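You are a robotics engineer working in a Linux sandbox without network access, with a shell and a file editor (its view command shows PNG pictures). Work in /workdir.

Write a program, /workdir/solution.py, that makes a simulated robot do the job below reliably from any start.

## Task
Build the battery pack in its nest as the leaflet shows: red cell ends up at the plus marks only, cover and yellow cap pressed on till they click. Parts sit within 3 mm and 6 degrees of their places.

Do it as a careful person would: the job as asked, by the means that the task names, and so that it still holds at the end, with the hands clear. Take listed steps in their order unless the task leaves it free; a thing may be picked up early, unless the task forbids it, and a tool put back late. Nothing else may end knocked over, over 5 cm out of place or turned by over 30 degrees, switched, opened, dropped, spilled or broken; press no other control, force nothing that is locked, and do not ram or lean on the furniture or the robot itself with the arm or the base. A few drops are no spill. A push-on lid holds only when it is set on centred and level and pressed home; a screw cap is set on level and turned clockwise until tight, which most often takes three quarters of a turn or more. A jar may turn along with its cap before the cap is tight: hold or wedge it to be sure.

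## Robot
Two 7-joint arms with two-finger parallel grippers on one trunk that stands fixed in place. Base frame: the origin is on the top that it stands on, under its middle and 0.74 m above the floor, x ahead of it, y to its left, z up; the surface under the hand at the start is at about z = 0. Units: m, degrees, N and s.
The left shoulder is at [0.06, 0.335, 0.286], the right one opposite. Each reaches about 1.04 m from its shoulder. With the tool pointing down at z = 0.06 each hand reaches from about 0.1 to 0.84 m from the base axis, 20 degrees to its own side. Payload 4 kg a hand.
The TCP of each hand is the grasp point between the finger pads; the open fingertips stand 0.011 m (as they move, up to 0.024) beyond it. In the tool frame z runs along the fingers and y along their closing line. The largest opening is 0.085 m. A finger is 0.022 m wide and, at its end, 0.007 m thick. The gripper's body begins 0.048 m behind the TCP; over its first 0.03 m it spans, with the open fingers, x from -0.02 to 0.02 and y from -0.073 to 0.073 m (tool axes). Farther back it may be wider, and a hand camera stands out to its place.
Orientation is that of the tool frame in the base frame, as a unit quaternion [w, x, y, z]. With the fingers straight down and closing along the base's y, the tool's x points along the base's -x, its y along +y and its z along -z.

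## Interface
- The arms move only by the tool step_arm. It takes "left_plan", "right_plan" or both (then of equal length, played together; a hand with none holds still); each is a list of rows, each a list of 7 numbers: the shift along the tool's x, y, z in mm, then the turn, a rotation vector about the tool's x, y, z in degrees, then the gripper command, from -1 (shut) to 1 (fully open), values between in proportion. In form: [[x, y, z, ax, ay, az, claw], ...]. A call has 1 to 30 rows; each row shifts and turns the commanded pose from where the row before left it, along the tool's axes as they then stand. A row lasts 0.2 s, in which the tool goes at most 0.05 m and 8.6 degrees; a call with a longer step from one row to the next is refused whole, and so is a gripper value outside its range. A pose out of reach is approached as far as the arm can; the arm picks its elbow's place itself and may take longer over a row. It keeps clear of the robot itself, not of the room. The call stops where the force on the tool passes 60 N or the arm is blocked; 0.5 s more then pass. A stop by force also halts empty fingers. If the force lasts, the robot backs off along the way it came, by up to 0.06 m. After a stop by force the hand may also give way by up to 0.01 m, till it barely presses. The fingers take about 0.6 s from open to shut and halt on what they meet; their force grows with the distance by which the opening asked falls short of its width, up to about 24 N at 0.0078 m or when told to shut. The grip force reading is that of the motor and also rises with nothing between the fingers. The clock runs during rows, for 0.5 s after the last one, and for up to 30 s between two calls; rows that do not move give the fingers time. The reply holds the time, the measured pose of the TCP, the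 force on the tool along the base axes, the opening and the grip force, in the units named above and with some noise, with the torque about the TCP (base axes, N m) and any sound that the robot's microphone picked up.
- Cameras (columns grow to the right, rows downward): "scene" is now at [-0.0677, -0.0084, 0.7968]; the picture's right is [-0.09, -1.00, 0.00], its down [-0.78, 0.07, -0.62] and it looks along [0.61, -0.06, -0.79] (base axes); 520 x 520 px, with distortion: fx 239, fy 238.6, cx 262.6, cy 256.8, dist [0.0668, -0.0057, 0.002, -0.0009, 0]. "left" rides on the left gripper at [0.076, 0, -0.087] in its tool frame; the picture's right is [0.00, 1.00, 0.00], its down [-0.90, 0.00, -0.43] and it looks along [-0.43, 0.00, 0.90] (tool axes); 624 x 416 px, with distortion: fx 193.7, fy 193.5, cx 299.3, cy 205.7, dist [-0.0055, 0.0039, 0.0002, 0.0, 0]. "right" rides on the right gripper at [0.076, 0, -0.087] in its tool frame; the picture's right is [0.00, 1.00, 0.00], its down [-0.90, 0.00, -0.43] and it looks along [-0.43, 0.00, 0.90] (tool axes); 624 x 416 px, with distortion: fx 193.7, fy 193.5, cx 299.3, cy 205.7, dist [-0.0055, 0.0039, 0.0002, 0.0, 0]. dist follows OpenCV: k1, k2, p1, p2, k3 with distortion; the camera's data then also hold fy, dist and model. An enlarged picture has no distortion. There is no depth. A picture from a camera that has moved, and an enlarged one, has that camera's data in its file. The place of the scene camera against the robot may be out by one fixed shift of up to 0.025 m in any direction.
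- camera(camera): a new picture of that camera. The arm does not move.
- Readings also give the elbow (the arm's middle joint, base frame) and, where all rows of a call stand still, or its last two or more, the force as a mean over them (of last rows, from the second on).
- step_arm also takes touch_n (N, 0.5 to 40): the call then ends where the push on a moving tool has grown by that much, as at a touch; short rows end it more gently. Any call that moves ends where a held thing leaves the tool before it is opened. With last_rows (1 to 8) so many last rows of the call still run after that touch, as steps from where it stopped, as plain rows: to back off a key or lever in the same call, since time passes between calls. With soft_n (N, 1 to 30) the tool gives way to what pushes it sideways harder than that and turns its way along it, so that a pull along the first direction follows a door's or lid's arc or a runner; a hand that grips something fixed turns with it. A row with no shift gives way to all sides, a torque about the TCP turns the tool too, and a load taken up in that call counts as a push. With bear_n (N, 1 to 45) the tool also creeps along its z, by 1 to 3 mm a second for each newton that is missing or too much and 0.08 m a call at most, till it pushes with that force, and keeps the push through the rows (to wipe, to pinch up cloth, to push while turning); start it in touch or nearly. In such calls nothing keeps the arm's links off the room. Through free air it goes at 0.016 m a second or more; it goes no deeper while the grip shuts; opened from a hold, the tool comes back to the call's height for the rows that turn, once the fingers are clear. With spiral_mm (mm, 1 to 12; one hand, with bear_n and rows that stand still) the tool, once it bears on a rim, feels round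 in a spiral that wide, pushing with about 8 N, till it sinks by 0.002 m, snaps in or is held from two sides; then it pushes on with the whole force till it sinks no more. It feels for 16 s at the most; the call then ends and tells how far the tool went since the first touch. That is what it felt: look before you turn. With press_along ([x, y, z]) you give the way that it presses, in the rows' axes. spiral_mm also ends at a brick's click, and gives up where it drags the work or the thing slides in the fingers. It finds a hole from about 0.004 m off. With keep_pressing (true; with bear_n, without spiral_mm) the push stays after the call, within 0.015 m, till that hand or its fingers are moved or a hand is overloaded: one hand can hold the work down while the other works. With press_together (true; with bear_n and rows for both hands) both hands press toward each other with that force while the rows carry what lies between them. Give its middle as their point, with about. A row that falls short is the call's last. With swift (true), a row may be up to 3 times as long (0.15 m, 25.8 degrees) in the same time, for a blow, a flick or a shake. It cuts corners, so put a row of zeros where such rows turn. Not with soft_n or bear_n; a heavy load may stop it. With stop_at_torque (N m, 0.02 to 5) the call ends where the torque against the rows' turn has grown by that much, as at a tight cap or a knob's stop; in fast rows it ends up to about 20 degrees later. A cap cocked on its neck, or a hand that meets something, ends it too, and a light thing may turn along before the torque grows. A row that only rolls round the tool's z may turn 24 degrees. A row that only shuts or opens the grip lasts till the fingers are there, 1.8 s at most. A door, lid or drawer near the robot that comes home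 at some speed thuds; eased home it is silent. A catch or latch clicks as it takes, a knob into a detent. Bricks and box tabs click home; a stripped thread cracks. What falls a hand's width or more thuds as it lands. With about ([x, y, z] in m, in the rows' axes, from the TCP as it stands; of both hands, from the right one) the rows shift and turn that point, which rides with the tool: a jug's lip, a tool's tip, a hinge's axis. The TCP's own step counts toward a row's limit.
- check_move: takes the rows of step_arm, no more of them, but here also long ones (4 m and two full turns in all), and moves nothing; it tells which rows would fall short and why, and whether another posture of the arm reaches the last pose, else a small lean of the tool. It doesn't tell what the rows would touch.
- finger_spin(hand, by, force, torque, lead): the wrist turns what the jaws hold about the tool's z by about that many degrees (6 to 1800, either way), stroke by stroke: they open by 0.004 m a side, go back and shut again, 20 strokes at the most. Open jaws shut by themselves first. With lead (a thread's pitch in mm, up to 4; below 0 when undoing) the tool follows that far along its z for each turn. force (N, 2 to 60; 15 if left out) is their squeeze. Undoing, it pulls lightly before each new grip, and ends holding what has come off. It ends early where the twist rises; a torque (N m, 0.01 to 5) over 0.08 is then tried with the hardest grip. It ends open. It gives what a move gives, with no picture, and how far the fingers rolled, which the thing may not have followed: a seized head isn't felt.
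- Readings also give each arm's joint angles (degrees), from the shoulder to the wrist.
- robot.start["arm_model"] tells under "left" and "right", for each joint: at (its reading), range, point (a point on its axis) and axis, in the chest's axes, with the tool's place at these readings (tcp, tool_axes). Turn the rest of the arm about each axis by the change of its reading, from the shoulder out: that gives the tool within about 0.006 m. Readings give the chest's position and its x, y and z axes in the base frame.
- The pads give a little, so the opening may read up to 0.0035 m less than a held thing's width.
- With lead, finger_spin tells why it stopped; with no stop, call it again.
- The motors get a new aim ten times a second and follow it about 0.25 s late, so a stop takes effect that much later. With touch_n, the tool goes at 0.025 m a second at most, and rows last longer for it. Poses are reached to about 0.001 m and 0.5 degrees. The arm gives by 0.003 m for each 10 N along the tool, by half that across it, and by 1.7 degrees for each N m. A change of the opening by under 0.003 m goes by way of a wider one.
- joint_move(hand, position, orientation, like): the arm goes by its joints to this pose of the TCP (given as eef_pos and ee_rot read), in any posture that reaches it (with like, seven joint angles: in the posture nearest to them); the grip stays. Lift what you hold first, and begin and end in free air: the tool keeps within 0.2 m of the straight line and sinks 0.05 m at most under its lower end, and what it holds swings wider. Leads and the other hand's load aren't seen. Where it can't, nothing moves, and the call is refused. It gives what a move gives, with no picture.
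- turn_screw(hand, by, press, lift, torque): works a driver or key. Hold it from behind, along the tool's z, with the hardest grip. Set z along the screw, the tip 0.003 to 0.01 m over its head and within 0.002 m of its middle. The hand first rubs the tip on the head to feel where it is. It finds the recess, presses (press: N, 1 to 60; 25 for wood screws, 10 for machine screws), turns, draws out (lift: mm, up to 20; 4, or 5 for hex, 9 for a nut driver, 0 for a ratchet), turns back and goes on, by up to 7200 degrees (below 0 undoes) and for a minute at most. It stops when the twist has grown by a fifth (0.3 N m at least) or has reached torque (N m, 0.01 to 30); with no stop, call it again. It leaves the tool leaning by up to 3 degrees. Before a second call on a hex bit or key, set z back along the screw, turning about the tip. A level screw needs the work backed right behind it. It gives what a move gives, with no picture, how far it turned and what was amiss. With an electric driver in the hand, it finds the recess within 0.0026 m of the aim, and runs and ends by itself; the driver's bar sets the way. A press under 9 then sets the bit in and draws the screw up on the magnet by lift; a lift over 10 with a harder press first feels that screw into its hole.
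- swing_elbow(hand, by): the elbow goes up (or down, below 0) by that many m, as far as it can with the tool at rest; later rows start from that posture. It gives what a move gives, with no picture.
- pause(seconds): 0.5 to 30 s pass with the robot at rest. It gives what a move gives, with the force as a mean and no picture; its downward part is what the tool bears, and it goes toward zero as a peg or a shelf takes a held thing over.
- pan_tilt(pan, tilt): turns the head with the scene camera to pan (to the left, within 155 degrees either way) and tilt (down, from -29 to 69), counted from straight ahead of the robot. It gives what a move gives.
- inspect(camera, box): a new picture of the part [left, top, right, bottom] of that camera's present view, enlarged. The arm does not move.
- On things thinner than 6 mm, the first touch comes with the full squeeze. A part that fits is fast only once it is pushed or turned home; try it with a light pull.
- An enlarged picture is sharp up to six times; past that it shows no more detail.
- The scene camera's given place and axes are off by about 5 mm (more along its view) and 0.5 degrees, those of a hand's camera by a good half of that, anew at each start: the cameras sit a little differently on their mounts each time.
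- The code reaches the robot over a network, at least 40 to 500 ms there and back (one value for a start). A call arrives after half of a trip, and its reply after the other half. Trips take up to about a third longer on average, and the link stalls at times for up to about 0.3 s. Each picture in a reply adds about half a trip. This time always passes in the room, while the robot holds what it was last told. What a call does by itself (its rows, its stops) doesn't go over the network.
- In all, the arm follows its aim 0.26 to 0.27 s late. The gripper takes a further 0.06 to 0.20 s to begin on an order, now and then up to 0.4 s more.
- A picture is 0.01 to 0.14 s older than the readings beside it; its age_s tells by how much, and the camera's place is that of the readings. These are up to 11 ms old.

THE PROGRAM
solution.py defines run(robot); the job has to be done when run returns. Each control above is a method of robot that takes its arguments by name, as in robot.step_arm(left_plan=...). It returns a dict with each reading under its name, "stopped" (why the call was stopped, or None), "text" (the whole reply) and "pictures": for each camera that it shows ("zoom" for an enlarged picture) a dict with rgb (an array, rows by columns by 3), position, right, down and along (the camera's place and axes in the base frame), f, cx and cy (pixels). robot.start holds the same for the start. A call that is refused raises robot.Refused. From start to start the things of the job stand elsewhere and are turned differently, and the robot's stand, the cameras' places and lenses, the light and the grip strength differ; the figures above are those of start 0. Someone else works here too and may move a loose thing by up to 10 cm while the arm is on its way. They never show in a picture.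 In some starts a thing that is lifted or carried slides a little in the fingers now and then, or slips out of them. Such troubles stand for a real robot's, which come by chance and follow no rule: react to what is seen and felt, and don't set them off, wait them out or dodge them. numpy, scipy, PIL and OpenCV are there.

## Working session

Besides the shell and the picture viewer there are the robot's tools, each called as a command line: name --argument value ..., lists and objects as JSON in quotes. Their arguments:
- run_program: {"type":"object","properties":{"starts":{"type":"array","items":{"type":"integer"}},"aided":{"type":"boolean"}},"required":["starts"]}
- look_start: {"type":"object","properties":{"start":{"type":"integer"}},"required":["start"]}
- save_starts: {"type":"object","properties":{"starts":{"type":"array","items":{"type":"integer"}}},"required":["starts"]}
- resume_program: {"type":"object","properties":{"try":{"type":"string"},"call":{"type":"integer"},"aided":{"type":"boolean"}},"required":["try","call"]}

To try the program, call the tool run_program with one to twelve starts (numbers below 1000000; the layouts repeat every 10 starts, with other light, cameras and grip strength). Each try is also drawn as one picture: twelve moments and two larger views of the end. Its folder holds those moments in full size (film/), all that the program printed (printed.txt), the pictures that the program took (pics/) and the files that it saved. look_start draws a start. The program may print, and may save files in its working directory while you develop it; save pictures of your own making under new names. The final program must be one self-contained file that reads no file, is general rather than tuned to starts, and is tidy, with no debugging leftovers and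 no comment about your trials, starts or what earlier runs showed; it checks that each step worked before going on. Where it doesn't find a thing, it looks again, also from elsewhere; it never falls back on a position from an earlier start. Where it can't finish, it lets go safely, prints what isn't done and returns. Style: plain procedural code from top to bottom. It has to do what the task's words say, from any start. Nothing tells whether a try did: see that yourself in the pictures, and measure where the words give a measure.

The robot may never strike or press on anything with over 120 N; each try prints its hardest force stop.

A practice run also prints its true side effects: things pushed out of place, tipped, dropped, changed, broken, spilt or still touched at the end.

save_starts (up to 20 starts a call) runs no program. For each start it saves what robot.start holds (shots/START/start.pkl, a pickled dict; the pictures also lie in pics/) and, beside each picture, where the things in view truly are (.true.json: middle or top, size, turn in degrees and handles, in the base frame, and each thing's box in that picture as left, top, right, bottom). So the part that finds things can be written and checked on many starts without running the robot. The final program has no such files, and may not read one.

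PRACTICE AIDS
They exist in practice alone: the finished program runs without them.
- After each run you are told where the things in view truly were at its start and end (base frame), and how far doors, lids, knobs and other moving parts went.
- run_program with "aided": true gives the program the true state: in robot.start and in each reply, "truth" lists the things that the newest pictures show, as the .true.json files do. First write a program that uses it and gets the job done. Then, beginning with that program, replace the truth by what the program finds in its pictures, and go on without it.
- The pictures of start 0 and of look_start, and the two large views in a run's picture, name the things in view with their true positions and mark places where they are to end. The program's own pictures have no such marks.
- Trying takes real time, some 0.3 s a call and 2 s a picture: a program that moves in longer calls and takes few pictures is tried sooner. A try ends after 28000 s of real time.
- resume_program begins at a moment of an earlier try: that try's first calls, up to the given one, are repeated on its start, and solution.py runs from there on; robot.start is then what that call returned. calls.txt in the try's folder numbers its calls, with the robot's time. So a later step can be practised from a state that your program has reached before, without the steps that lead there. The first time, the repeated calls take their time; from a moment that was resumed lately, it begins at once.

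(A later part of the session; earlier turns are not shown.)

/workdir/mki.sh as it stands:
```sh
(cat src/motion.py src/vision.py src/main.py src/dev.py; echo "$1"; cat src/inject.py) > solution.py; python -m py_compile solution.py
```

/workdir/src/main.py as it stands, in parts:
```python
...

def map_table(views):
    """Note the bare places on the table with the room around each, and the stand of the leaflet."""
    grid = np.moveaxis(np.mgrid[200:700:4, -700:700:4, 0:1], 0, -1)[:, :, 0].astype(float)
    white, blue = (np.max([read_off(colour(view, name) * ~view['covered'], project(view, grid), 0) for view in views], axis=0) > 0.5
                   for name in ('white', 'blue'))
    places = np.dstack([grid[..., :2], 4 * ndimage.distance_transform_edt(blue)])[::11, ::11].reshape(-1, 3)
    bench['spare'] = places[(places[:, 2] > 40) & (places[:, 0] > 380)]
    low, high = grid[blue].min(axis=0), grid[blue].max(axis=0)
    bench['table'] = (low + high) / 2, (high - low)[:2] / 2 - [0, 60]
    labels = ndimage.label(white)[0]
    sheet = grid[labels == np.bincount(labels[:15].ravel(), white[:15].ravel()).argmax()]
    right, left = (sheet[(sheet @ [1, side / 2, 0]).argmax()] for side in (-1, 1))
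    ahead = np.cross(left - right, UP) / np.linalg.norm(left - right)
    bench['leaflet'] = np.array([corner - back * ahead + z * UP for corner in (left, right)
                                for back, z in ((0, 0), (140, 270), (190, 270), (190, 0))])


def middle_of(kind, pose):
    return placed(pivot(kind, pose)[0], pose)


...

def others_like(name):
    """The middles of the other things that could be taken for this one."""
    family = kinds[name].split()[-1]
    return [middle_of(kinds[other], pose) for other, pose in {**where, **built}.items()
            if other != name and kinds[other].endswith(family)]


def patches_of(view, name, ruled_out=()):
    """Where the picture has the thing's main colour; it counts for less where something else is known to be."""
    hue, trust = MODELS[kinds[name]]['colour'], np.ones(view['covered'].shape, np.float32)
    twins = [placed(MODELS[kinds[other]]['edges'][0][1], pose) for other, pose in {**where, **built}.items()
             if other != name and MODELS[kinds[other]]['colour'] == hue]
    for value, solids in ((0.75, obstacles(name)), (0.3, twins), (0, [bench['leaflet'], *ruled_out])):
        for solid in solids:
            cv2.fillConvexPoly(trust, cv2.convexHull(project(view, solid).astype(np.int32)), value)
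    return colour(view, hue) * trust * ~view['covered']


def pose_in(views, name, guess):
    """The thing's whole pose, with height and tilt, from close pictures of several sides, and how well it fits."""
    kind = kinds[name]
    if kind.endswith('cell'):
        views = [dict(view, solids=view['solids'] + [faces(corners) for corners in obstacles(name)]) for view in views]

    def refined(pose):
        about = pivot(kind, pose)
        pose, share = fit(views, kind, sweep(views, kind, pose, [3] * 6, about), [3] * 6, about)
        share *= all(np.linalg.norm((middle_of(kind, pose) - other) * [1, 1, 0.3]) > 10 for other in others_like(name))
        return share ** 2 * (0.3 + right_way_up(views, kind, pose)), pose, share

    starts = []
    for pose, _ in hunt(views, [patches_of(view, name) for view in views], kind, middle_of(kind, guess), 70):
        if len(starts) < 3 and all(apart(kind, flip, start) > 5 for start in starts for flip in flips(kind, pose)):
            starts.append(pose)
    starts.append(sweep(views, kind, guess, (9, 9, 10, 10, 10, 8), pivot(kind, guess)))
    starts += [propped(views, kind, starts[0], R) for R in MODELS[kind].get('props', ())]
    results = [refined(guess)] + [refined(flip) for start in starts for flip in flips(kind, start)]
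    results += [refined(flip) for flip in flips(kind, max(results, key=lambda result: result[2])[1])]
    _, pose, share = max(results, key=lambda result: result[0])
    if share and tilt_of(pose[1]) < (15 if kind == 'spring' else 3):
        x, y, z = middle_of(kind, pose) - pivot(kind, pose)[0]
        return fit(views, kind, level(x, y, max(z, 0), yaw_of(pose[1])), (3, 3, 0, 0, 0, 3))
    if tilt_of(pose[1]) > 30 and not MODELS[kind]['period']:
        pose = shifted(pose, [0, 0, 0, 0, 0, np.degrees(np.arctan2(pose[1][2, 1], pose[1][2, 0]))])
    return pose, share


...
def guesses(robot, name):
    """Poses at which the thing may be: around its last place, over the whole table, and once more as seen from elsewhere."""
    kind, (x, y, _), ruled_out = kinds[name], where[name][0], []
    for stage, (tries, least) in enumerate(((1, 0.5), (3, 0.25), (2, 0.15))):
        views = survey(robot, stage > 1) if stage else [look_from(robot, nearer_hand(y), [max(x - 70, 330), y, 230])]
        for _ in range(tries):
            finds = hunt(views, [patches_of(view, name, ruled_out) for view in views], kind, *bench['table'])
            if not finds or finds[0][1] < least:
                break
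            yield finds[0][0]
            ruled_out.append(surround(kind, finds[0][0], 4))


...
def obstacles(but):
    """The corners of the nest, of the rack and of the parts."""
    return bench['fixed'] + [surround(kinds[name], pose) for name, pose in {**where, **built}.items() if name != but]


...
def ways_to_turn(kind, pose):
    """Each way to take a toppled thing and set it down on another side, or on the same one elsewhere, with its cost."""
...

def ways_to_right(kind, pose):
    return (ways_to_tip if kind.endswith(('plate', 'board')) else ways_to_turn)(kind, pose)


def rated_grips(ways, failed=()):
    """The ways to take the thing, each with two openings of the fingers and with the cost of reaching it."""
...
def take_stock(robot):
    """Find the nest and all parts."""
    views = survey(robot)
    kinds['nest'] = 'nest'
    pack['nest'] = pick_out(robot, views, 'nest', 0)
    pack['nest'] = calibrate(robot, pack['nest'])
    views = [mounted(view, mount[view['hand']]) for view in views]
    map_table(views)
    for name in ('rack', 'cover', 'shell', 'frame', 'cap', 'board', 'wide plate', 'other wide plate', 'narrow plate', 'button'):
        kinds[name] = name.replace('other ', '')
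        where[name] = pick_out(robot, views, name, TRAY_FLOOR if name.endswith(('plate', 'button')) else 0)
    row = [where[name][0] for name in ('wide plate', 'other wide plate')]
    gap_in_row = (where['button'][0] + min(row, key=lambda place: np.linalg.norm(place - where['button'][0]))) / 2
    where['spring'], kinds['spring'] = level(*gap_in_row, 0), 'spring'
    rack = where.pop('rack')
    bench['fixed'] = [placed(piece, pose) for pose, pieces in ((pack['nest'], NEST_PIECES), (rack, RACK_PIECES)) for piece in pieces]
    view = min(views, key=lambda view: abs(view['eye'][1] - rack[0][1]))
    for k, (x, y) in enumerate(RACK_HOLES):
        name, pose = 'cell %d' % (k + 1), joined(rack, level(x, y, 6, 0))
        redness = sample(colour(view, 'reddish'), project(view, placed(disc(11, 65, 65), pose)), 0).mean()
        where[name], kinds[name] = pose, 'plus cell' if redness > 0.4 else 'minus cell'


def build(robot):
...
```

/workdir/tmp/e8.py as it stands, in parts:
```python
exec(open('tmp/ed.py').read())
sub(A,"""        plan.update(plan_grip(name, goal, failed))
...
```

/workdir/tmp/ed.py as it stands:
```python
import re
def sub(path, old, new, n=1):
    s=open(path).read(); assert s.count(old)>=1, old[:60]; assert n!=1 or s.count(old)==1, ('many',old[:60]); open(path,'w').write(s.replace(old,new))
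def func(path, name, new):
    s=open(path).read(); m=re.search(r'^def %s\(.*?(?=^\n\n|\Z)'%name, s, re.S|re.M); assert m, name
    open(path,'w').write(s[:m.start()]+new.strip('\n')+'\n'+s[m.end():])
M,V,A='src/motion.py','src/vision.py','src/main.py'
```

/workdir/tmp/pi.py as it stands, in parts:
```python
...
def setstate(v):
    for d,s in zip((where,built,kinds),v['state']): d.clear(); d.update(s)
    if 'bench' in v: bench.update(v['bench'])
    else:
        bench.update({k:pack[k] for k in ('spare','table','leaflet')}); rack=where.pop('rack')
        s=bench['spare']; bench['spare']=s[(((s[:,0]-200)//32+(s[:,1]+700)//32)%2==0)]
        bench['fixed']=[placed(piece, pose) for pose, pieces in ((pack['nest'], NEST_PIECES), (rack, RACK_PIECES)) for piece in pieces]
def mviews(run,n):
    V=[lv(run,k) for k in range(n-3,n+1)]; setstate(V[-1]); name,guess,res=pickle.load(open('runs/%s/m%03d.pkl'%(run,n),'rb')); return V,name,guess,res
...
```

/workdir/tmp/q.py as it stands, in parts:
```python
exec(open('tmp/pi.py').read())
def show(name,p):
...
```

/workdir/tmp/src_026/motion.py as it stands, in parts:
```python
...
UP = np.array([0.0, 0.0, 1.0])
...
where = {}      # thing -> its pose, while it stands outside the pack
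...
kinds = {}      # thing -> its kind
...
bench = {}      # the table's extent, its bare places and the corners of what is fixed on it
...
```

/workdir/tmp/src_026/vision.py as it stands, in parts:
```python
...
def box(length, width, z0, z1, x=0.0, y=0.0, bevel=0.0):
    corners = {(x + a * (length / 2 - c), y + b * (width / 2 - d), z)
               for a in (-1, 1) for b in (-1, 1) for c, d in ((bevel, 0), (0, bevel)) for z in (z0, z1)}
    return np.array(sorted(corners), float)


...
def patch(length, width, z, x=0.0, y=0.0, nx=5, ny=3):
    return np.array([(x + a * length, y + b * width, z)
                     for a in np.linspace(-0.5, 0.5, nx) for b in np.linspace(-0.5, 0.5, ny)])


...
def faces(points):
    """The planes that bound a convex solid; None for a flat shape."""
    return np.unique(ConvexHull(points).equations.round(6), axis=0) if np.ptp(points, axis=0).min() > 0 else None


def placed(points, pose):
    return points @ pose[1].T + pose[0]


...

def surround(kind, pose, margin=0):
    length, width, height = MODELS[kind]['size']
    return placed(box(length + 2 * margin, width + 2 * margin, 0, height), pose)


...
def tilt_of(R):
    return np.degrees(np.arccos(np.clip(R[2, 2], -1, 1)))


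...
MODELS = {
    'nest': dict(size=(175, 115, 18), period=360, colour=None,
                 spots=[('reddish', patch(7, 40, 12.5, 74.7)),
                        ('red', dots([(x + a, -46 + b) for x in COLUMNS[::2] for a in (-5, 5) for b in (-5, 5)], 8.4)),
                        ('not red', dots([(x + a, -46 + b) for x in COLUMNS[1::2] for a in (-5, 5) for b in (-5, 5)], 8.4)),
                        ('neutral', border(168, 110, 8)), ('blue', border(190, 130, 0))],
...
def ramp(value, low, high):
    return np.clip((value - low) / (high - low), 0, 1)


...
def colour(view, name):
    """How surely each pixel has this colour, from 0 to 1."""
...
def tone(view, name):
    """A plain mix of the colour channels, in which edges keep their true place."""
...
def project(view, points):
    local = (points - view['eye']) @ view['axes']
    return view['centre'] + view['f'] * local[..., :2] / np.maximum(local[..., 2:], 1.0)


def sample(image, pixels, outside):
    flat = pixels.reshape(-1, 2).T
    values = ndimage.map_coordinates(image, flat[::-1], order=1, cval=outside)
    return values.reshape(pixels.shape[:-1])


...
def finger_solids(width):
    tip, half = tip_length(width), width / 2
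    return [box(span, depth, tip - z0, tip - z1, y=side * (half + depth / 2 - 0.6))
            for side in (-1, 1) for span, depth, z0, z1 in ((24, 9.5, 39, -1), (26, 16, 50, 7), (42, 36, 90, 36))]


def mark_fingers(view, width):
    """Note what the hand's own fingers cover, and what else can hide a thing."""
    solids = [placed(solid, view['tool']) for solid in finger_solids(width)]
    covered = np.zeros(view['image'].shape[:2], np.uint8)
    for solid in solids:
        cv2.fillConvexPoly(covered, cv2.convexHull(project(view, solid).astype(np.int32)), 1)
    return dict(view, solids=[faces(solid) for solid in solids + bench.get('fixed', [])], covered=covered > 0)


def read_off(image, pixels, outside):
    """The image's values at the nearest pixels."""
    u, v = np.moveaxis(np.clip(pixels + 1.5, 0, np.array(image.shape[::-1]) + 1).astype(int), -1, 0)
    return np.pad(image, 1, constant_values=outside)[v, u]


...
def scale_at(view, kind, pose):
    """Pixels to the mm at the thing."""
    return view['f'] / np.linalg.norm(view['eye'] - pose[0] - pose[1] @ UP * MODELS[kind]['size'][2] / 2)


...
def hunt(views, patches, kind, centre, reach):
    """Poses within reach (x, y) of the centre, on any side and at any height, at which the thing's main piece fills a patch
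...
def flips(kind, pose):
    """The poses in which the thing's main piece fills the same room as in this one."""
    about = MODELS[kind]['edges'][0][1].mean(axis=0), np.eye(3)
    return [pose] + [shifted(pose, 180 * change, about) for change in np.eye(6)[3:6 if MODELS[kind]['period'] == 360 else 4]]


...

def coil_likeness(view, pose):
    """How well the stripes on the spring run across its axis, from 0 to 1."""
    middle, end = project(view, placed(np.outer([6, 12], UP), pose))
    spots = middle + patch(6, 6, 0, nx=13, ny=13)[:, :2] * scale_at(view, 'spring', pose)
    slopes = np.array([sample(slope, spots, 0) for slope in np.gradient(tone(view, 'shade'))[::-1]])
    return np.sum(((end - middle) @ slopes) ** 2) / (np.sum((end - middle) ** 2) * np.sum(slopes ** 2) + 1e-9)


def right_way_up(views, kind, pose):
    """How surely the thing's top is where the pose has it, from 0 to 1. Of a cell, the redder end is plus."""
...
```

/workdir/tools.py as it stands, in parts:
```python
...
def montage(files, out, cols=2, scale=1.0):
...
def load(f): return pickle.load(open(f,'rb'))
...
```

View /workdir/tmp/m.png

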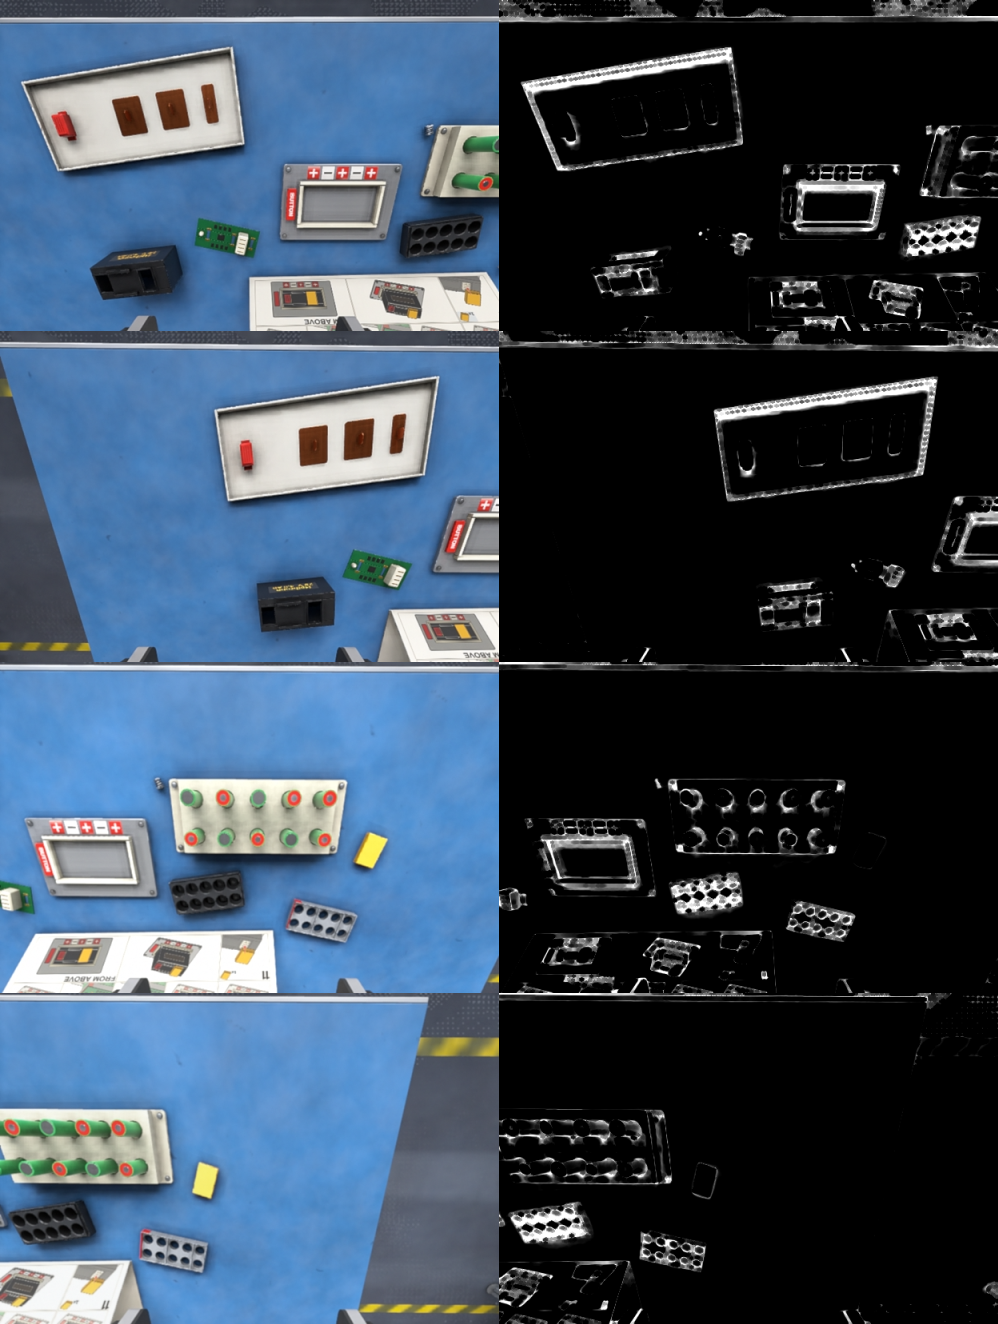

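```bash
cd /workdir; python - <<'E'
exec(open('tmp/ed.py').read())
func(V,'coil_likeness','''def coil_likeness(view, pose):
    """How clearly stripes run across the spring's axis, from 0 to 1."""
    middle, end = project(view, placed(np.outer([6, 12], UP), pose))
    scale = scale_at(view, 'spring', pose)
    spots = middle + patch(7, 7, 0, nx=15, ny=15)[:, :2] * scale
    slopes = scale * np.array([sample(slope, spots, 0) for slope in np.gradient(tone(view, 'shade'))[::-1]])
    along = (end - middle) @ slopes / (np.linalg.norm(end - middle) + 1e-9)
    return np.sum(along ** 2) / (np.sum(slopes ** 2) + 1e-9) * ramp(np.median(abs(along)), 0.05, 0.1)
''')
sub(V,'''def mark_fingers(view, width):
    """Note what the hand's own fingers cover, and what else can hide a thing."""
    solids = [placed(solid, view['tool']) for solid in finger_solids(width)]
    covered = np.zeros(view['image'].shape[:2], np.uint8)
    for solid in solids:
        cv2.fillConvexPoly(covered, cv2.convexHull(project(view, solid).astype(np.int32)), 1)
    return dict(view, solids=[faces(solid) for solid in solids + bench.get('fixed', [])], covered=covered > 0)
''','''def shaded(view, *layers):
    """An image of ones, on which the solids of each layer are drawn with its value."""
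    image = np.ones(view['image'].shape[:2], np.float32)
    for value, solids in layers:
        for solid in solids:
            cv2.fillConvexPoly(image, cv2.convexHull(project(view, solid).astype(np.int32)), value)
    return image


def mark_fingers(view, width):
    """Note what the hand's own fingers cover, and what else can hide a thing."""
    solids = [placed(solid, view['tool']) for solid in finger_solids(width)]
    return dict(view, solids=[faces(solid) for solid in solids + bench.get('fixed', [])], covered=shaded(view, (0, solids)) == 0)
''')
func(A,'patches_of','''def patches_of(view, name, ruled_out=()):
    """Where the picture has the thing's main colour; it counts for less where something else is known to be."""
    hue = MODELS[kinds[name]]['colour']
    twins = [placed(MODELS[kinds[other]]['edges'][0][1], pose) for other, pose in {**where, **built}.items()
             if other != name and MODELS[kinds[other]]['colour'] == hue] + bench['glints'] * (hue == 'steel')
    return colour(view, hue) * ~view['covered'] * shaded(view, (0.75, obstacles(name)), (0.3, twins), (0, [bench['leaflet'], *ruled_out]))
''')
sub(A,'''    """Note the bare places on the table with the room around each, and the stand of the leaflet."""
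    grid = np.moveaxis(np.mgrid[200:700:4, -700:700:4, 0:1], 0, -1)[:, :, 0].astype(float)
    white, blue = (np.max([read_off(colour(view, name) * ~view['covered'], project(view, grid), 0) for view in views], axis=0) > 0.5
                   for name in ('white', 'blue'))
''','''    """Note the bare places on the table with the room around each, what glints there like the spring, and the stand of the leaflet."""
    grid = np.moveaxis(np.mgrid[200:700:4, -700:700:4, 0:1], 0, -1)[:, :, 0].astype(float)
    parts = [surround(kinds[name], pose, 4) for name, pose in where.items()]
    white, blue, steel = (np.max([read_off(colour(view, name) * ~view['covered'] * shaded(view, (0, parts)), project(view, grid), 0)
                                  for view in views], axis=0) > 0.5 for name in ('white', 'blue', 'steel'))
    bench['glints'] = [box(8, 8, 0, 0, x, y) for x, y, _ in grid[steel]]
''')
sub(A,"    map_table(views)\n    for name in ('rack'","    for name in ('rack'")
sub(A,"""'plus cell' if redness > 0.4 else 'minus cell'
""","""'plus cell' if redness > 0.4 else 'minus cell'
    map_table(views)
""")
sub(A,'''        share *= all(np.linalg.norm((middle_of(kind, pose) - other) * [1, 1, 0.3]) > 10 for other in others_like(name))
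        return share ** 2 * (0.3 + right_way_up(views, kind, pose)), pose, share
''','''        sure = right_way_up(views, kind, pose)
        share *= all(np.linalg.norm((middle_of(kind, pose) - other) * [1, 1, 0.3]) > 10 for other in others_like(name))
        share *= kind != 'spring' or sure > 0.35
        return share ** 2 * (0.3 + sure), pose, share
''')
sub(A,'''    _, pose, share = max(results, key=lambda result: result[0])
''','''    _, pose, share = max(results, key=lambda result: result[0])
    if kind == 'spring':
        pose = min(flips(kind, pose), key=lambda flip: tilt_of(flip[1]))
''')
func(A,'ways_to_right','''def ways_to_right(kind, pose):
    if kind == 'spring':
        return chain(*(ways_to_turn(kind, flip) for flip in flips(kind, pose)))
    return (ways_to_tip if kind.endswith(('plate', 'board')) else ways_to_turn)(kind, pose)
''')
# move helpers
s=open(A).read()
a=s.index('def middle_of'); b=s.index('def others_like'); blk=s[a:b]; open(A,'w').write(s[:a]+s[b:])
sub(V,'def surround(',blk+'def surround(')
E
cat >> tmp/pi.py <<'E'
def glints(run):
    keep=[dict(d) for d in (where,built,kinds,bench)]
    setstate(lv(run,13)); V=[lv(run,k) for k in range(1,5)]; map_table(V); g=bench['glints']
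    for d,s in zip((where,built,kinds,bench),keep): d.clear(); d.update(s)
    bench['glints']=g
E
sed -i "s/    if 'bench' in v: bench.update(v\['bench'\])/    bench.setdefault('glints',[])\n    if 'bench' in v: bench.update(v['bench'])/" tmp/pi.py
cat > tmp/a.py <<'E'
exec(open('tmp/pi.py').read())
for run,sets in (('026_start5',([17],[28],[29,30,31,32],[39],[40,41,42,43],[92],[106])),('026_start0',([54],[93]))):
  for ns in sets:
    V=[lv(run,n) for n in ns]; setstate(V[-1]); glints(run); t=time.time(); ro=[]; o=[]
    for _ in range(2):
        f=hunt(V,[patches_of(v,'spring',ro) for v in V],'spring',*bench['table']); o.append('%s %.2f'%(middle_of('spring',f[0][0]).round(),f[0][1])); ro.append(surround('spring',f[0][0],4))
    print(run,ns,len(bench['glints']),o,'%.0fs'%(time.time()-t))
for f in sorted(glob.glob('runs/*/m*.pkl')):
    name,g,r=pickle.load(open(f,'rb'))
    run=f.split('/')[1]; n=int(f[-7:-4])
    if name!='spring' or (run,n) in [('026_start0',k) for k in (65,77,84)] or (run=='026_start5' and n in (63,75,84,96,104,128)): continue
    V,name,g,r=mviews(run,n); glints(run); p,s=pose_in(V,name,g); print(run,n,middle_of('spring',p).round(1),'tilt %.0f share %.2f coil %.2f'%(tilt_of(p[1]),s,right_way_up(V,'spring',p)),flush=True)
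E
timeout 570 python tmp/a.py
```

```text
026_start5 [17] 1572 ['[551.  21.   7.] 0.81', '[ 366. -154.   17.] 0.40'] 1s
026_start5 [28] 1572 ['[528. -63.   6.] 0.49', '[ 339. -318.    6.] 0.39'] 1s
026_start5 [29, 30, 31, 32] 1572 ['[ 314. -262.   10.] 0.33', '[352. 347.  32.] 0.36'] 3s
026_start5 [39] 1572 ['[ 382. -132.    7.] 0.43', '[ 379. -110.    7.] 0.47'] 1s
026_start5 [40, 41, 42, 43] 1572 ['[ 317. -262.   15.] 0.35', '[351. 349.  28.] 0.33'] 3s
026_start5 [92] 1572 ['[ 356. -102.   22.] 0.38', '[480. 474.   6.] 0.37'] 1s
026_start5 [106] 1572 ['[ 349. -116.    7.] 0.43', '[528. -66.   6.] 0.42'] 1s
026_start0 [54] 1504 ['[571. -59.   6.] 0.48', '[ 400. -282.    7.] 0.37'] 1s
026_start0 [93] 1504 ['[572. -58.   6.] 0.56', '[ 397. -202.    8.] 0.40'] 1s
022_start55 77 [521.1 300.   10.4] tilt 0 share 0.74 coil 0.58
022_start56 137 [434.9 163.7   7. ] tilt 81 share 0.55 coil 0.93
022_start56 146 [434.9 164.8   6.8] tilt 82 share 0.57 coil 0.92
026_start0 58 [469.7  54.4   6.2] tilt 85 share 0.00 coil 0.00
026_start0 91 [469.1  51.8   6.3] tilt 88 share 0.00 coil 0.04
026_start0 97 [570.8 -58.5   7.1] tilt 89 share 0.47 coil 0.94
026_start0 105 [554.4 -39.    6.5] tilt 0 share 0.89 coil 0.68
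026_start2 21 [504.2  -1.4   6. ] tilt 0 share 0.77 coil 0.63
026_start2 29 [552.  -41.7   6.4] tilt 89 share 0.53 coil 0.90
026_start5 21 [550.2  20.5   6.1] tilt 0 share 0.72 coil 0.64
026_start5 36 [ 442.5 -316.8    4.7] tilt 8 share 0.00 coil 0.12
026_start5 47 [512.8 201.4   9.9] tilt 29 share 0.00 coil 0.05
026_start5 57 [513.3 201.3   6.8] tilt 6 share 0.00 coil 0.04
026_start5 91 [512.1 201.2   6.7] tilt 87 share 0.00 coil 0.00
026_start5 110 [478.4 469.5   7.4] tilt 49 share 0.00 coil 0.01
026_start5 121 [478.  469.3   7.4] tilt 90 share 0.00 coil 0.00
026_start9 21 [514.3 243.3   6.2] tilt 89 share 0.66 coil 0.87
```

```bash
cd /workdir; python - <<'E'
exec(open('tmp/ed.py').read())
func(A,'patches_of','''def patches_of(view, name, ruled_out=()):
    """Where the picture has the thing's main colour; it counts for less where something else is known to be."""
    hue = MODELS[kinds[name]]['colour']
    twins = [placed(MODELS[kinds[other]]['edges'][0][1], pose) for other, pose in {**where, **built}.items()
             if other != name and MODELS[kinds[other]]['colour'] == hue]
    if hue == 'steel':
        twins = bench['glints'] + obstacles(name)
    trust = shaded(view, (0.75, obstacles(name)), (0.3, twins), (0, [bench['leaflet'], *ruled_out]))
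    return colour(view, hue) * trust * ~view['covered']
''')
sub(A,"enumerate(((1, 0.5), (3, 0.25), (2, 0.15)))","enumerate(((1, 0.4), (3, 0.2), (3, 0.1)))")
E
cat > tmp/a.py <<'E'
exec(open('tmp/pi.py').read())
for run,sets in (('026_start5',([17],[28],[29,30,31,32],[39],[40,41,42,43],[92],[106])),('026_start0',([54],[93]))):
  for ns in sets:
    V=[lv(run,n) for n in ns]; setstate(V[-1]); glints(run); t=time.time(); ro=[]; o=[]
    for _ in range(3):
        f=hunt(V,[patches_of(v,'spring',ro) for v in V],'spring',*bench['table']); o.append('%s %.2f'%(middle_of('spring',f[0][0]).round(),f[0][1])); ro.append(surround('spring',f[0][0],4))
    print(run,ns,len(bench['glints']),o,'%.0fs'%(time.time()-t))
V=[lv('026_start5',n) for n in (29,31)]; setstate(V[-1]); glints('026_start5')
montage([(np.dstack([patches_of(v,'spring')]*3)*255).astype(np.uint8) for v in V],'tmp/m.png',2,0.8)
E
timeout 570 python tmp/a.py
```

```text
026_start5 [17] 1572 ['[551.  22.   7.] 0.81', '[499. 300.   7.] 0.31', '[492. 361.   9.] 0.31'] 1s
026_start5 [28] 1572 ['[528. -64.   7.] 0.49', '[538. 203.   7.] 0.22', '[510. 213.   9.] 0.20'] 1s
026_start5 [29, 30, 31, 32] 1572 ['[528. -66.   6.] 0.33', '[491. 366.   5.] 0.21', '[510. 447.   7.] 0.20'] 4s
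026_start5 [39] 1572 ['[ 443. -317.    6.] 0.17', '[ 382. -131.    7.] 0.17', '[ 378. -109.    5.] 0.19'] 1s
026_start5 [40, 41, 42, 43] 1572 ['[528. -66.   6.] 0.34', '[510. 447.   6.] 0.22', '[577. 481.  12.] 0.23'] 4s
026_start5 [92] 1572 ['[480. 471.   8.] 0.38', '[492. 364.   7.] 0.33', '[499. 300.   7.] 0.32'] 2s
026_start5 [106] 1572 ['[528. -64.   8.] 0.43', '[479. 474.   5.] 0.38', '[491. 363.   6.] 0.32'] 2s
026_start0 [54] 1504 ['[571. -59.   6.] 0.47', '[480. 240.   6.] 0.33', '[477. 194.   8.] 0.28'] 1s
026_start0 [93] 1504 ['[572. -58.   5.] 0.56', '[487. 268.   6.] 0.29', '[516. 290.   6.] 0.28'] 2s
```

View /workdir/tmp/m.png

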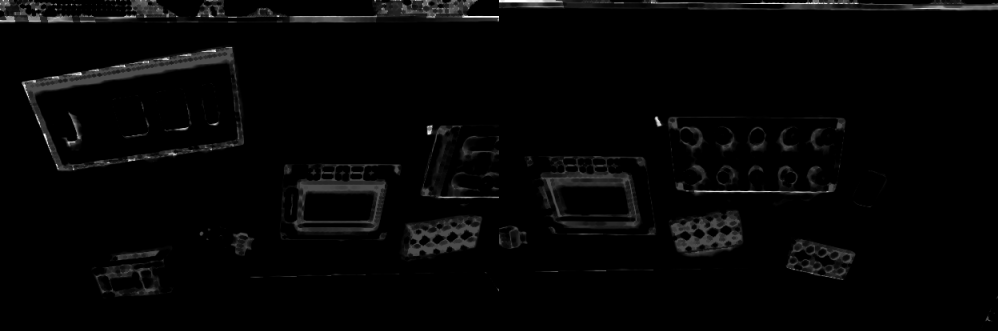

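```bash
cd /workdir; sed -i 's/box(8, 8, 0, 0, x, y) for x, y, _ in grid\[steel\]/box(10, 10, 0, 10, x, y) for x, y, _ in grid[steel]/' src/main.py; sh mki.sh "SALT=3; P_BUILD=0; P_DROP=0; N_TOPPLE=4; NAMES=['narrow plate','wide plate','spring','board','other wide plate']"; cp -r src tmp/src_027
```

```text
(no output)
```

run_program --starts '[0,1,2,3,4,5,6,9]' --aided true

```text
start 0: the program ran to its end; ended at 599 s after 240 calls; force stops 0; side effects: none; picture: runs/027_start0/film.png
truly, at the start (base frame, m): pack shell middle [0.387, -0.227, 0.012], turned 84.0 degrees; pack cell middle [0.462, -0.216, 0.039], turned 90.0 degrees; pack cell middle [0.462, -0.3, 0.039], turned 90.0 degrees; pack cell middle [0.462, -0.258, 0.039], turned 90.0 degrees; pack cell middle [0.462, -0.342, 0.039], turned 90.0 degrees; pack cell middle [0.462, -0.384, 0.039], turned 90.0 degrees; pack cell middle [0.508, -0.258, 0.039], turned 90.0 degrees; pack cell middle [0.508, -0.216, 0.039], turned 90.0 degrees; pack cell middle [0.508, -0.3, 0.039], turned 90.0 degrees; pack cell middle [0.508, -0.342, 0.039], turned 90.0 degrees; pack cell middle [0.508, -0.384, 0.039], turned 90.0 degrees; cell frame middle [0.355, -0.433, 0.008], turned 55.0 degrees; narrow bus plate middle [0.524, 0.086, 0.012], turned 86.0 degrees; wide bus plate middle [0.528, 0.138, 0.012], turned 86.0 degrees; wide bus plate middle [0.532, 0.198, 0.012], turned 86.0 degrees; protection board middle [0.4, 0.163, 0.011], turned 76.0 degrees
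truly, at the end (base frame, m): pack shell middle [0.387, -0.227, 0.012], turned 84.0 degrees; pack cell middle [0.462, -0.216, 0.039], turned 90.0 degrees; pack cell middle [0.462, -0.3, 0.039], turned 90.0 degrees; pack cell middle [0.462, -0.258, 0.039], turned 90.0 degrees; pack cell middle [0.462, -0.342, 0.039], turned 90.0 degrees; pack cell middle [0.462, -0.384, 0.039], turned 90.0 degrees; pack cell middle [0.508, -0.258, 0.039], turned 90.0 degrees; pack cell middle [0.508, -0.216, 0.039], turned 90.0 degrees; pack cell middle [0.508, -0.3, 0.039], turned 90.0 degrees; pack cell middle [0.508, -0.342, 0.039], turned 90.0 degrees; pack cell middle [0.508, -0.384, 0.039], turned 90.0 degrees; cell frame middle [0.355, -0.433, 0.008], turned 55.0 degrees; narrow bus plate middle [0.523, 0.086, 0.012], turned 90.0 degrees; wide bus plate middle [0.528, 0.138, 0.012], turned 86.0 degrees; wide bus plate middle [0.532, 0.198, 0.012], turned -90.0 degrees; protection board middle [0.4, 0.162, 0.011], turned 89.0 degrees

start 1: the program ran to its end; ended at 556 s after 238 calls; force stops 0; side effects: none; picture: runs/027_start1/film.png
truly, at the start (base frame, m): pack shell middle [0.389, -0.217, 0.012], turned 107.0 degrees; pack cell middle [0.462, -0.216, 0.039], turned 90.0 degrees; pack cell middle [0.462, -0.3, 0.039], turned 90.0 degrees; pack cell middle [0.462, -0.258, 0.039], turned 90.0 degrees; pack cell middle [0.462, -0.342, 0.039], turned 90.0 degrees; pack cell middle [0.462, -0.384, 0.039], turned 90.0 degrees; pack cell middle [0.508, -0.258, 0.039], turned 90.0 degrees; pack cell middle [0.508, -0.216, 0.039], turned 90.0 degrees; pack cell middle [0.508, -0.3, 0.039], turned 90.0 degrees; pack cell middle [0.508, -0.342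, 0.039], turned 90.0 degrees; pack cell middle [0.508, -0.384, 0.039], turned 90.0 degrees; cell frame middle [0.285, -0.274, 0.008], turned 93.0 degrees; narrow bus plate middle [0.562, 0.079, 0.012], turned 91.0 degrees; wide bus plate middle [0.561, 0.131, 0.012], turned 91.0 degrees; wide bus plate middle [0.56, 0.192, 0.012], turned 91.0 degrees; protection board middle [0.404, 0.148, 0.011], turned 65.0 degrees
truly, at the end (base frame, m): pack shell middle [0.389, -0.217, 0.012], turned 107.0 degrees; pack cell middle [0.462, -0.216, 0.039], turned 90.0 degrees; pack cell middle [0.462, -0.3, 0.039], turned 90.0 degrees; pack cell middle [0.462, -0.258, 0.039], turned 90.0 degrees; pack cell middle [0.462, -0.342, 0.039], turned 90.0 degrees; pack cell middle [0.462, -0.384, 0.039], turned 90.0 degrees; pack cell middle [0.508, -0.258, 0.039], turned 90.0 degrees; pack cell middle [0.508, -0.216, 0.039], turned 90.0 degrees; pack cell middle [0.508, -0.3, 0.039], turned 90.0 degrees; pack cell middle [0.508, -0.342, 0.039], turned 90.0 degrees; pack cell middle [0.508, -0.384, 0.039], turned 90.0 degrees; cell frame middle [0.285, -0.274, 0.008], turned 93.0 degrees; narrow bus plate middle [0.563, 0.079, 0.012], turned 90.0 degrees; wide bus plate middle [0.561, 0.131, 0.012], turned -90.0 degrees; wide bus plate middle [0.562, 0.193, 0.012], turned -90.0 degrees; protection board middle [0.404, 0.148, 0.011], turned 65.0 degrees

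start 2: the program ran to its end; ended at 472 s after 214 calls; force stops 0; side effects: none; picture: runs/027_start2/film.png
truly, at the start (base frame, m): pack shell middle [0.382, -0.235, 0.012], turned 107.0 degrees; pack cell middle [0.462, -0.216, 0.039], turned 90.0 degrees; pack cell middle [0.462, -0.3, 0.039], turned 90.0 degrees; pack cell middle [0.462, -0.258, 0.039], turned 90.0 degrees; pack cell middle [0.462, -0.342, 0.039], turned 90.0 degrees; pack cell middle [0.462, -0.384, 0.039], turned 90.0 degrees; pack cell middle [0.508, -0.258, 0.039], turned 90.0 degrees; pack cell middle [0.508, -0.216, 0.039], turned 90.0 degrees; pack cell middle [0.508, -0.3, 0.039], turned 90.0 degrees; pack cell middle [0.508, -0.342, 0.039], turned 90.0 degrees; pack cell middle [0.508, -0.384, 0.039], turned 90.0 degrees; cell frame middle [0.336, -0.385, 0.008], turned 101.0 degrees; narrow bus plate middle [0.472, 0.159, 0.012], turned 72.0 degrees; wide bus plate middle [0.489, 0.208, 0.012], turned 72.0 degrees; wide bus plate middle [0.508, 0.266, 0.012], turned 72.0 degrees; protection board middle [0.362, 0.177, 0.011], turned 90.0 degrees
truly, at the end (base frame, m): pack shell middle [0.382, -0.235, 0.012], turned 107.0 degrees; pack cell middle [0.462, -0.216, 0.039], turned 90.0 degrees; pack cell middle [0.462, -0.3, 0.039], turned 90.0 degrees; pack cell middle [0.462, -0.258, 0.039], turned 90.0 degrees; pack cell middle [0.462, -0.342, 0.039], turned 90.0 degrees; pack cell middle [0.462, -0.384, 0.039], turned 90.0 degrees; pack cell middle [0.508, -0.258, 0.039], turned 90.0 degrees; pack cell middle [0.508, -0.216, 0.039], turned 90.0 degrees; pack cell middle [0.508, -0.3, 0.039], turned 90.0 degrees; pack cell middle [0.508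, -0.342, 0.039], turned 90.0 degrees; pack cell middle [0.508, -0.384, 0.039], turned 90.0 degrees; cell frame middle [0.336, -0.385, 0.008], turned 101.0 degrees; narrow bus plate middle [0.474, 0.16, 0.012], turned 90.0 degrees; wide bus plate middle [0.489, 0.208, 0.012], turned -89.0 degrees; wide bus plate middle [0.509, 0.266, 0.012], turned 90.0 degrees; protection board middle [0.361, 0.177, 0.011], turned 90.0 degrees

start 3: the program ran to its end; ended at 1373 s after 517 calls; force stops 0; side effects: none; picture: runs/027_start3/film.png
truly, at the start (base frame, m): pack shell middle [0.35, -0.228, 0.012], turned 101.0 degrees; pack cell middle [0.462, -0.216, 0.039], turned 90.0 degrees; pack cell middle [0.462, -0.3, 0.039], turned 90.0 degrees; pack cell middle [0.462, -0.258, 0.039], turned 90.0 degrees; pack cell middle [0.462, -0.342, 0.039], turned 90.0 degrees; pack cell middle [0.462, -0.384, 0.039], turned 90.0 degrees; pack cell middle [0.508, -0.258, 0.039], turned 90.0 degrees; pack cell middle [0.508, -0.216, 0.039], turned 90.0 degrees; pack cell middle [0.508, -0.3, 0.039], turned 90.0 degrees; pack cell middle [0.508, -0.342, 0.039], turned 90.0 degrees; pack cell middle [0.508, -0.384, 0.039], turned 90.0 degrees; cell frame middle [0.327, -0.415, 0.008], turned 122.0 degrees; narrow bus plate middle [0.56, 0.082, 0.012], turned 98.0 degrees; wide bus plate middle [0.552, 0.133, 0.012], turned 98.0 degrees; wide bus plate middle [0.543, 0.193, 0.012], turned 98.0 degrees; protection board middle [0.37, 0.169, 0.011], turned 79.0 degrees
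truly, at the end (base frame, m): pack shell middle [0.35, -0.228, 0.012], turned 101.0 degrees; pack cell middle [0.462, -0.216, 0.039], turned 90.0 degrees; pack cell middle [0.462, -0.3, 0.039], turned 90.0 degrees; pack cell middle [0.462, -0.258, 0.039], turned 90.0 degrees; pack cell middle [0.462, -0.342, 0.039], turned 90.0 degrees; pack cell middle [0.462, -0.384, 0.039], turned 90.0 degrees; pack cell middle [0.508, -0.258, 0.039], turned 90.0 degrees; pack cell middle [0.508, -0.216, 0.039], turned 90.0 degrees; pack cell middle [0.508, -0.3, 0.039], turned 90.0 degrees; pack cell middle [0.508, -0.342, 0.039], turned 90.0 degrees; pack cell middle [0.508, -0.384, 0.039], turned 90.0 degrees; cell frame middle [0.327, -0.415, 0.008], turned 122.0 degrees; narrow bus plate middle [0.563, 0.072, 0.012], turned 90.0 degrees; wide bus plate middle [0.553, 0.132, 0.012], turned -90.0 degrees; wide bus plate middle [0.544, 0.183, 0.012], turned 99.0 degrees; protection board middle [0.371, 0.17, 0.011], turned 90.0 degrees
spring: the fingers did not close on the spring
spring: the fingers did not close on the spring
spring: the fingers did not close on the spring
spring: the fingers met something beside the spring
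spring: the fingers met something beside the spring
spring: the fingers met something beside the spring
spring: the fingers did not close on the spring
spring: the fingers met something beside the spring
spring: the fingers met something beside the spring
spring: the fingers did not close on the spring

start 4: the program ran to its end; ended at 578 s after 254 calls; force stops 0; side effects: none; picture: runs/027_start4/film.png
truly, at the start (base frame, m): pack shell middle [0.386, -0.237, 0.012], turned 83.0 degrees; pack cell middle [0.462, -0.216, 0.039], turned 90.0 degrees; pack cell middle [0.462, -0.3, 0.039], turned 90.0 degrees; pack cell middle [0.462, -0.258, 0.039], turned 90.0 degrees; pack cell middle [0.462, -0.342, 0.039], turned 90.0 degrees; pack cell middle [0.462, -0.384, 0.039], turned 90.0 degrees; pack cell middle [0.508, -0.258, 0.039], turned 90.0 degrees; pack cell middle [0.508, -0.216, 0.039], turned 90.0 degrees; pack cell middle [0.508, -0.3, 0.039], turned 90.0 degrees; pack cell middle [0.508, -0.342, 0.039], turned 90.0 degrees; pack cell middle [0.508, -0.384, 0.039], turned 90.0 degrees; cell frame middle [0.252, -0.367, 0.008], turned 93.0 degrees; narrow bus plate middle [0.55, 0.006, 0.012], turned 91.0 degrees; wide bus plate middle [0.549, 0.058, 0.012], turned 91.0 degrees; wide bus plate middle [0.549, 0.119, 0.012], turned 91.0 degrees; protection board middle [0.408, 0.138, 0.011], turned 86.0 degrees
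truly, at the end (base frame, m): pack shell middle [0.386, -0.237, 0.012], turned 83.0 degrees; pack cell middle [0.462, -0.216, 0.039], turned 90.0 degrees; pack cell middle [0.462, -0.3, 0.039], turned 90.0 degrees; pack cell middle [0.462, -0.258, 0.039], turned 90.0 degrees; pack cell middle [0.462, -0.342, 0.039], turned 90.0 degrees; pack cell middle [0.462, -0.384, 0.039], turned 90.0 degrees; pack cell middle [0.508, -0.258, 0.039], turned 90.0 degrees; pack cell middle [0.508, -0.216, 0.039], turned 90.0 degrees; pack cell middle [0.508, -0.3, 0.039], turned 90.0 degrees; pack cell middle [0.508, -0.342, 0.039], turned 90.0 degrees; pack cell middle [0.508, -0.384, 0.039], turned 90.0 degrees; cell frame middle [0.252, -0.367, 0.008], turned 93.0 degrees; narrow bus plate middle [0.552, 0.007, 0.012], turned 90.0 degrees; wide bus plate middle [0.55, 0.057, 0.012], turned 90.0 degrees; wide bus plate middle [0.552, 0.119, 0.012], turned 90.0 degrees; protection board middle [0.408, 0.138, 0.011], turned 86.0 degrees
spring: the fingers met something beside the spring
spring: the fingers met something beside the spring
spring: the fingers met something beside the spring
spring: the fingers met something beside the spring
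spring: the fingers met something beside the spring

start 5: the program ran to its end; ended at 381 s after 182 calls; force stops 0; side effects: none; picture: runs/027_start5/film.png
truly, at the start (base frame, m): pack shell middle [0.375, -0.123, 0.012], turned 98.0 degrees; pack cell middle [0.462, -0.116, 0.039], turned 90.0 degrees; pack cell middle [0.462, -0.2, 0.039], turned 90.0 degrees; pack cell middle [0.462, -0.158, 0.039], turned 90.0 degrees; pack cell middle [0.462, -0.242, 0.039], turned 90.0 degrees; pack cell middle [0.462, -0.284, 0.039], turned 90.0 degrees; pack cell middle [0.508, -0.158, 0.039], turned 90.0 degrees; pack cell middle [0.508, -0.116, 0.039], turned 90.0 degrees; pack cell middle [0.508, -0.2, 0.039], turned 90.0 degrees; pack cell middle [0.508, -0.242, 0.039], turned 90.0 degrees; pack cell middle [0.508, -0.284, 0.039], turned 90.0 degrees; cell frame middle [0.326, -0.311, 0.008], turned 77.0 degrees; narrow bus plate middle [0.558, 0.243, 0.012], turned 97.0 degrees; wide bus plate middle [0.552, 0.294, 0.012], turned 97.0 degrees; wide bus plate middle [0.544, 0.355, 0.012], turned 97.0 degrees; protection board middle [0.367, 0.227, 0.011], turned 77.0 degrees
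truly, at the end (base frame, m): pack shell middle [0.375, -0.123, 0.012], turned 98.0 degrees; pack cell middle [0.462, -0.116, 0.039], turned 90.0 degrees; pack cell middle [0.462, -0.2, 0.039], turned 90.0 degrees; pack cell middle [0.462, -0.158, 0.039], turned 90.0 degrees; pack cell middle [0.462, -0.242, 0.039], turned 90.0 degrees; pack cell middle [0.462, -0.284, 0.039], turned 90.0 degrees; pack cell middle [0.508, -0.158, 0.039], turned 90.0 degrees; pack cell middle [0.508, -0.116, 0.039], turned 90.0 degrees; pack cell middle [0.508, -0.2, 0.039], turned 90.0 degrees; pack cell middle [0.508, -0.242, 0.039], turned 90.0 degrees; pack cell middle [0.508, -0.284, 0.039], turned 90.0 degrees; cell frame middle [0.326, -0.311, 0.008], turned 77.0 degrees; narrow bus plate middle [0.558, 0.243, 0.012], turned 97.0 degrees; wide bus plate middle [0.553, 0.293, 0.012], turned 90.0 degrees; wide bus plate middle [0.546, 0.356, 0.012], turned 90.0 degrees; protection board middle [0.368, 0.228, 0.011], turned 90.0 degrees

start 6: the program ran to its end; ended at 483 s after 199 calls; force stops 0; side effects: none; picture: runs/027_start6/film.png
truly, at the start (base frame, m): pack shell middle [0.38, -0.096, 0.012], turned 90.0 degrees; pack cell middle [0.462, -0.116, 0.039], turned 90.0 degrees; pack cell middle [0.462, -0.2, 0.039], turned 90.0 degrees; pack cell middle [0.462, -0.158, 0.039], turned 90.0 degrees; pack cell middle [0.462, -0.242, 0.039], turned 90.0 degrees; pack cell middle [0.462, -0.284, 0.039], turned 90.0 degrees; pack cell middle [0.508, -0.158, 0.039], turned 90.0 degrees; pack cell middle [0.508, -0.116, 0.039], turned 90.0 degrees; pack cell middle [0.508, -0.2, 0.039], turned 90.0 degrees; pack cell middle [0.508, -0.242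, 0.039], turned 90.0 degrees; pack cell middle [0.508, -0.284, 0.039], turned 90.0 degrees; cell frame middle [0.367, -0.31, 0.008], turned 90.0 degrees; narrow bus plate middle [0.483, 0.256, 0.012], turned 78.0 degrees; wide bus plate middle [0.494, 0.307, 0.012], turned 78.0 degrees; wide bus plate middle [0.506, 0.367, 0.012], turned 78.0 degrees; protection board middle [0.365, 0.255, 0.011], turned 93.0 degrees
truly, at the end (base frame, m): pack shell middle [0.38, -0.096, 0.012], turned 90.0 degrees; pack cell middle [0.462, -0.116, 0.039], turned 90.0 degrees; pack cell middle [0.462, -0.2, 0.039], turned 90.0 degrees; pack cell middle [0.462, -0.158, 0.039], turned 90.0 degrees; pack cell middle [0.462, -0.242, 0.039], turned 90.0 degrees; pack cell middle [0.462, -0.284, 0.039], turned 90.0 degrees; pack cell middle [0.508, -0.158, 0.039], turned 90.0 degrees; pack cell middle [0.508, -0.116, 0.039], turned 90.0 degrees; pack cell middle [0.508, -0.2, 0.039], turned 90.0 degrees; pack cell middle [0.508, -0.242, 0.039], turned 90.0 degrees; pack cell middle [0.508, -0.284, 0.039], turned 90.0 degrees; cell frame middle [0.367, -0.31, 0.008], turned 90.0 degrees; narrow bus plate middle [0.484, 0.256, 0.012], turned 90.0 degrees; wide bus plate middle [0.494, 0.307, 0.012], turned 78.0 degrees; wide bus plate middle [0.506, 0.368, 0.012], turned 90.0 degrees; protection board middle [0.365, 0.255, 0.011], turned 90.0 degrees

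start 9: the program ran to its end; ended at 619 s after 268 calls; force stops 0; side effects: none; picture: runs/027_start9/film.png
truly, at the start (base frame, m): pack shell middle [0.328, -0.332, 0.012], turned 105.0 degrees; pack cell middle [0.462, -0.316, 0.039], turned 90.0 degrees; pack cell middle [0.462, -0.4, 0.039], turned 90.0 degrees; pack cell middle [0.462, -0.358, 0.039], turned 90.0 degrees; pack cell middle [0.462, -0.442, 0.039], turned 90.0 degrees; pack cell middle [0.462, -0.484, 0.039], turned 90.0 degrees; pack cell middle [0.508, -0.358, 0.039], turned 90.0 degrees; pack cell middle [0.508, -0.316, 0.039], turned 90.0 degrees; pack cell middle [0.508, -0.4, 0.039], turned 90.0 degrees; pack cell middle [0.508, -0.442, 0.039], turned 90.0 degrees; pack cell middle [0.508, -0.484, 0.039], turned 90.0 degrees; cell frame middle [0.336, -0.5, 0.008], turned 59.0 degrees; narrow bus plate middle [0.504, -0.004, 0.012], turned 85.0 degrees; wide bus plate middle [0.508, 0.048, 0.012], turned 85.0 degrees; wide bus plate middle [0.513, 0.109, 0.012], turned 85.0 degrees; protection board middle [0.374, 0.059, 0.011], turned 76.0 degrees
truly, at the end (base frame, m): pack shell middle [0.328, -0.332, 0.012], turned 105.0 degrees; pack cell middle [0.462, -0.316, 0.039], turned 90.0 degrees; pack cell middle [0.462, -0.4, 0.039], turned 90.0 degrees; pack cell middle [0.462, -0.358, 0.039], turned 90.0 degrees; pack cell middle [0.462, -0.442, 0.039], turned 90.0 degrees; pack cell middle [0.462, -0.484, 0.039], turned 90.0 degrees; pack cell middle [0.508, -0.358, 0.039], turned 90.0 degrees; pack cell middle [0.508, -0.316, 0.039], turned 90.0 degrees; pack cell middle [0.508, -0.4, 0.039], turned 90.0 degrees; pack cell middle [0.508, -0.442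, 0.039], turned 90.0 degrees; pack cell middle [0.508, -0.484, 0.039], turned 90.0 degrees; cell frame middle [0.336, -0.5, 0.008], turned 59.0 degrees; narrow bus plate middle [0.504, -0.004, 0.012], turned 85.0 degrees; wide bus plate middle [0.509, 0.048, 0.012], turned 90.0 degrees; wide bus plate middle [0.515, 0.108, 0.012], turned 90.0 degrees; protection board middle [0.375, 0.06, 0.011], turned 90.0 degrees
wide plate: the right hand fell short of its goal
```

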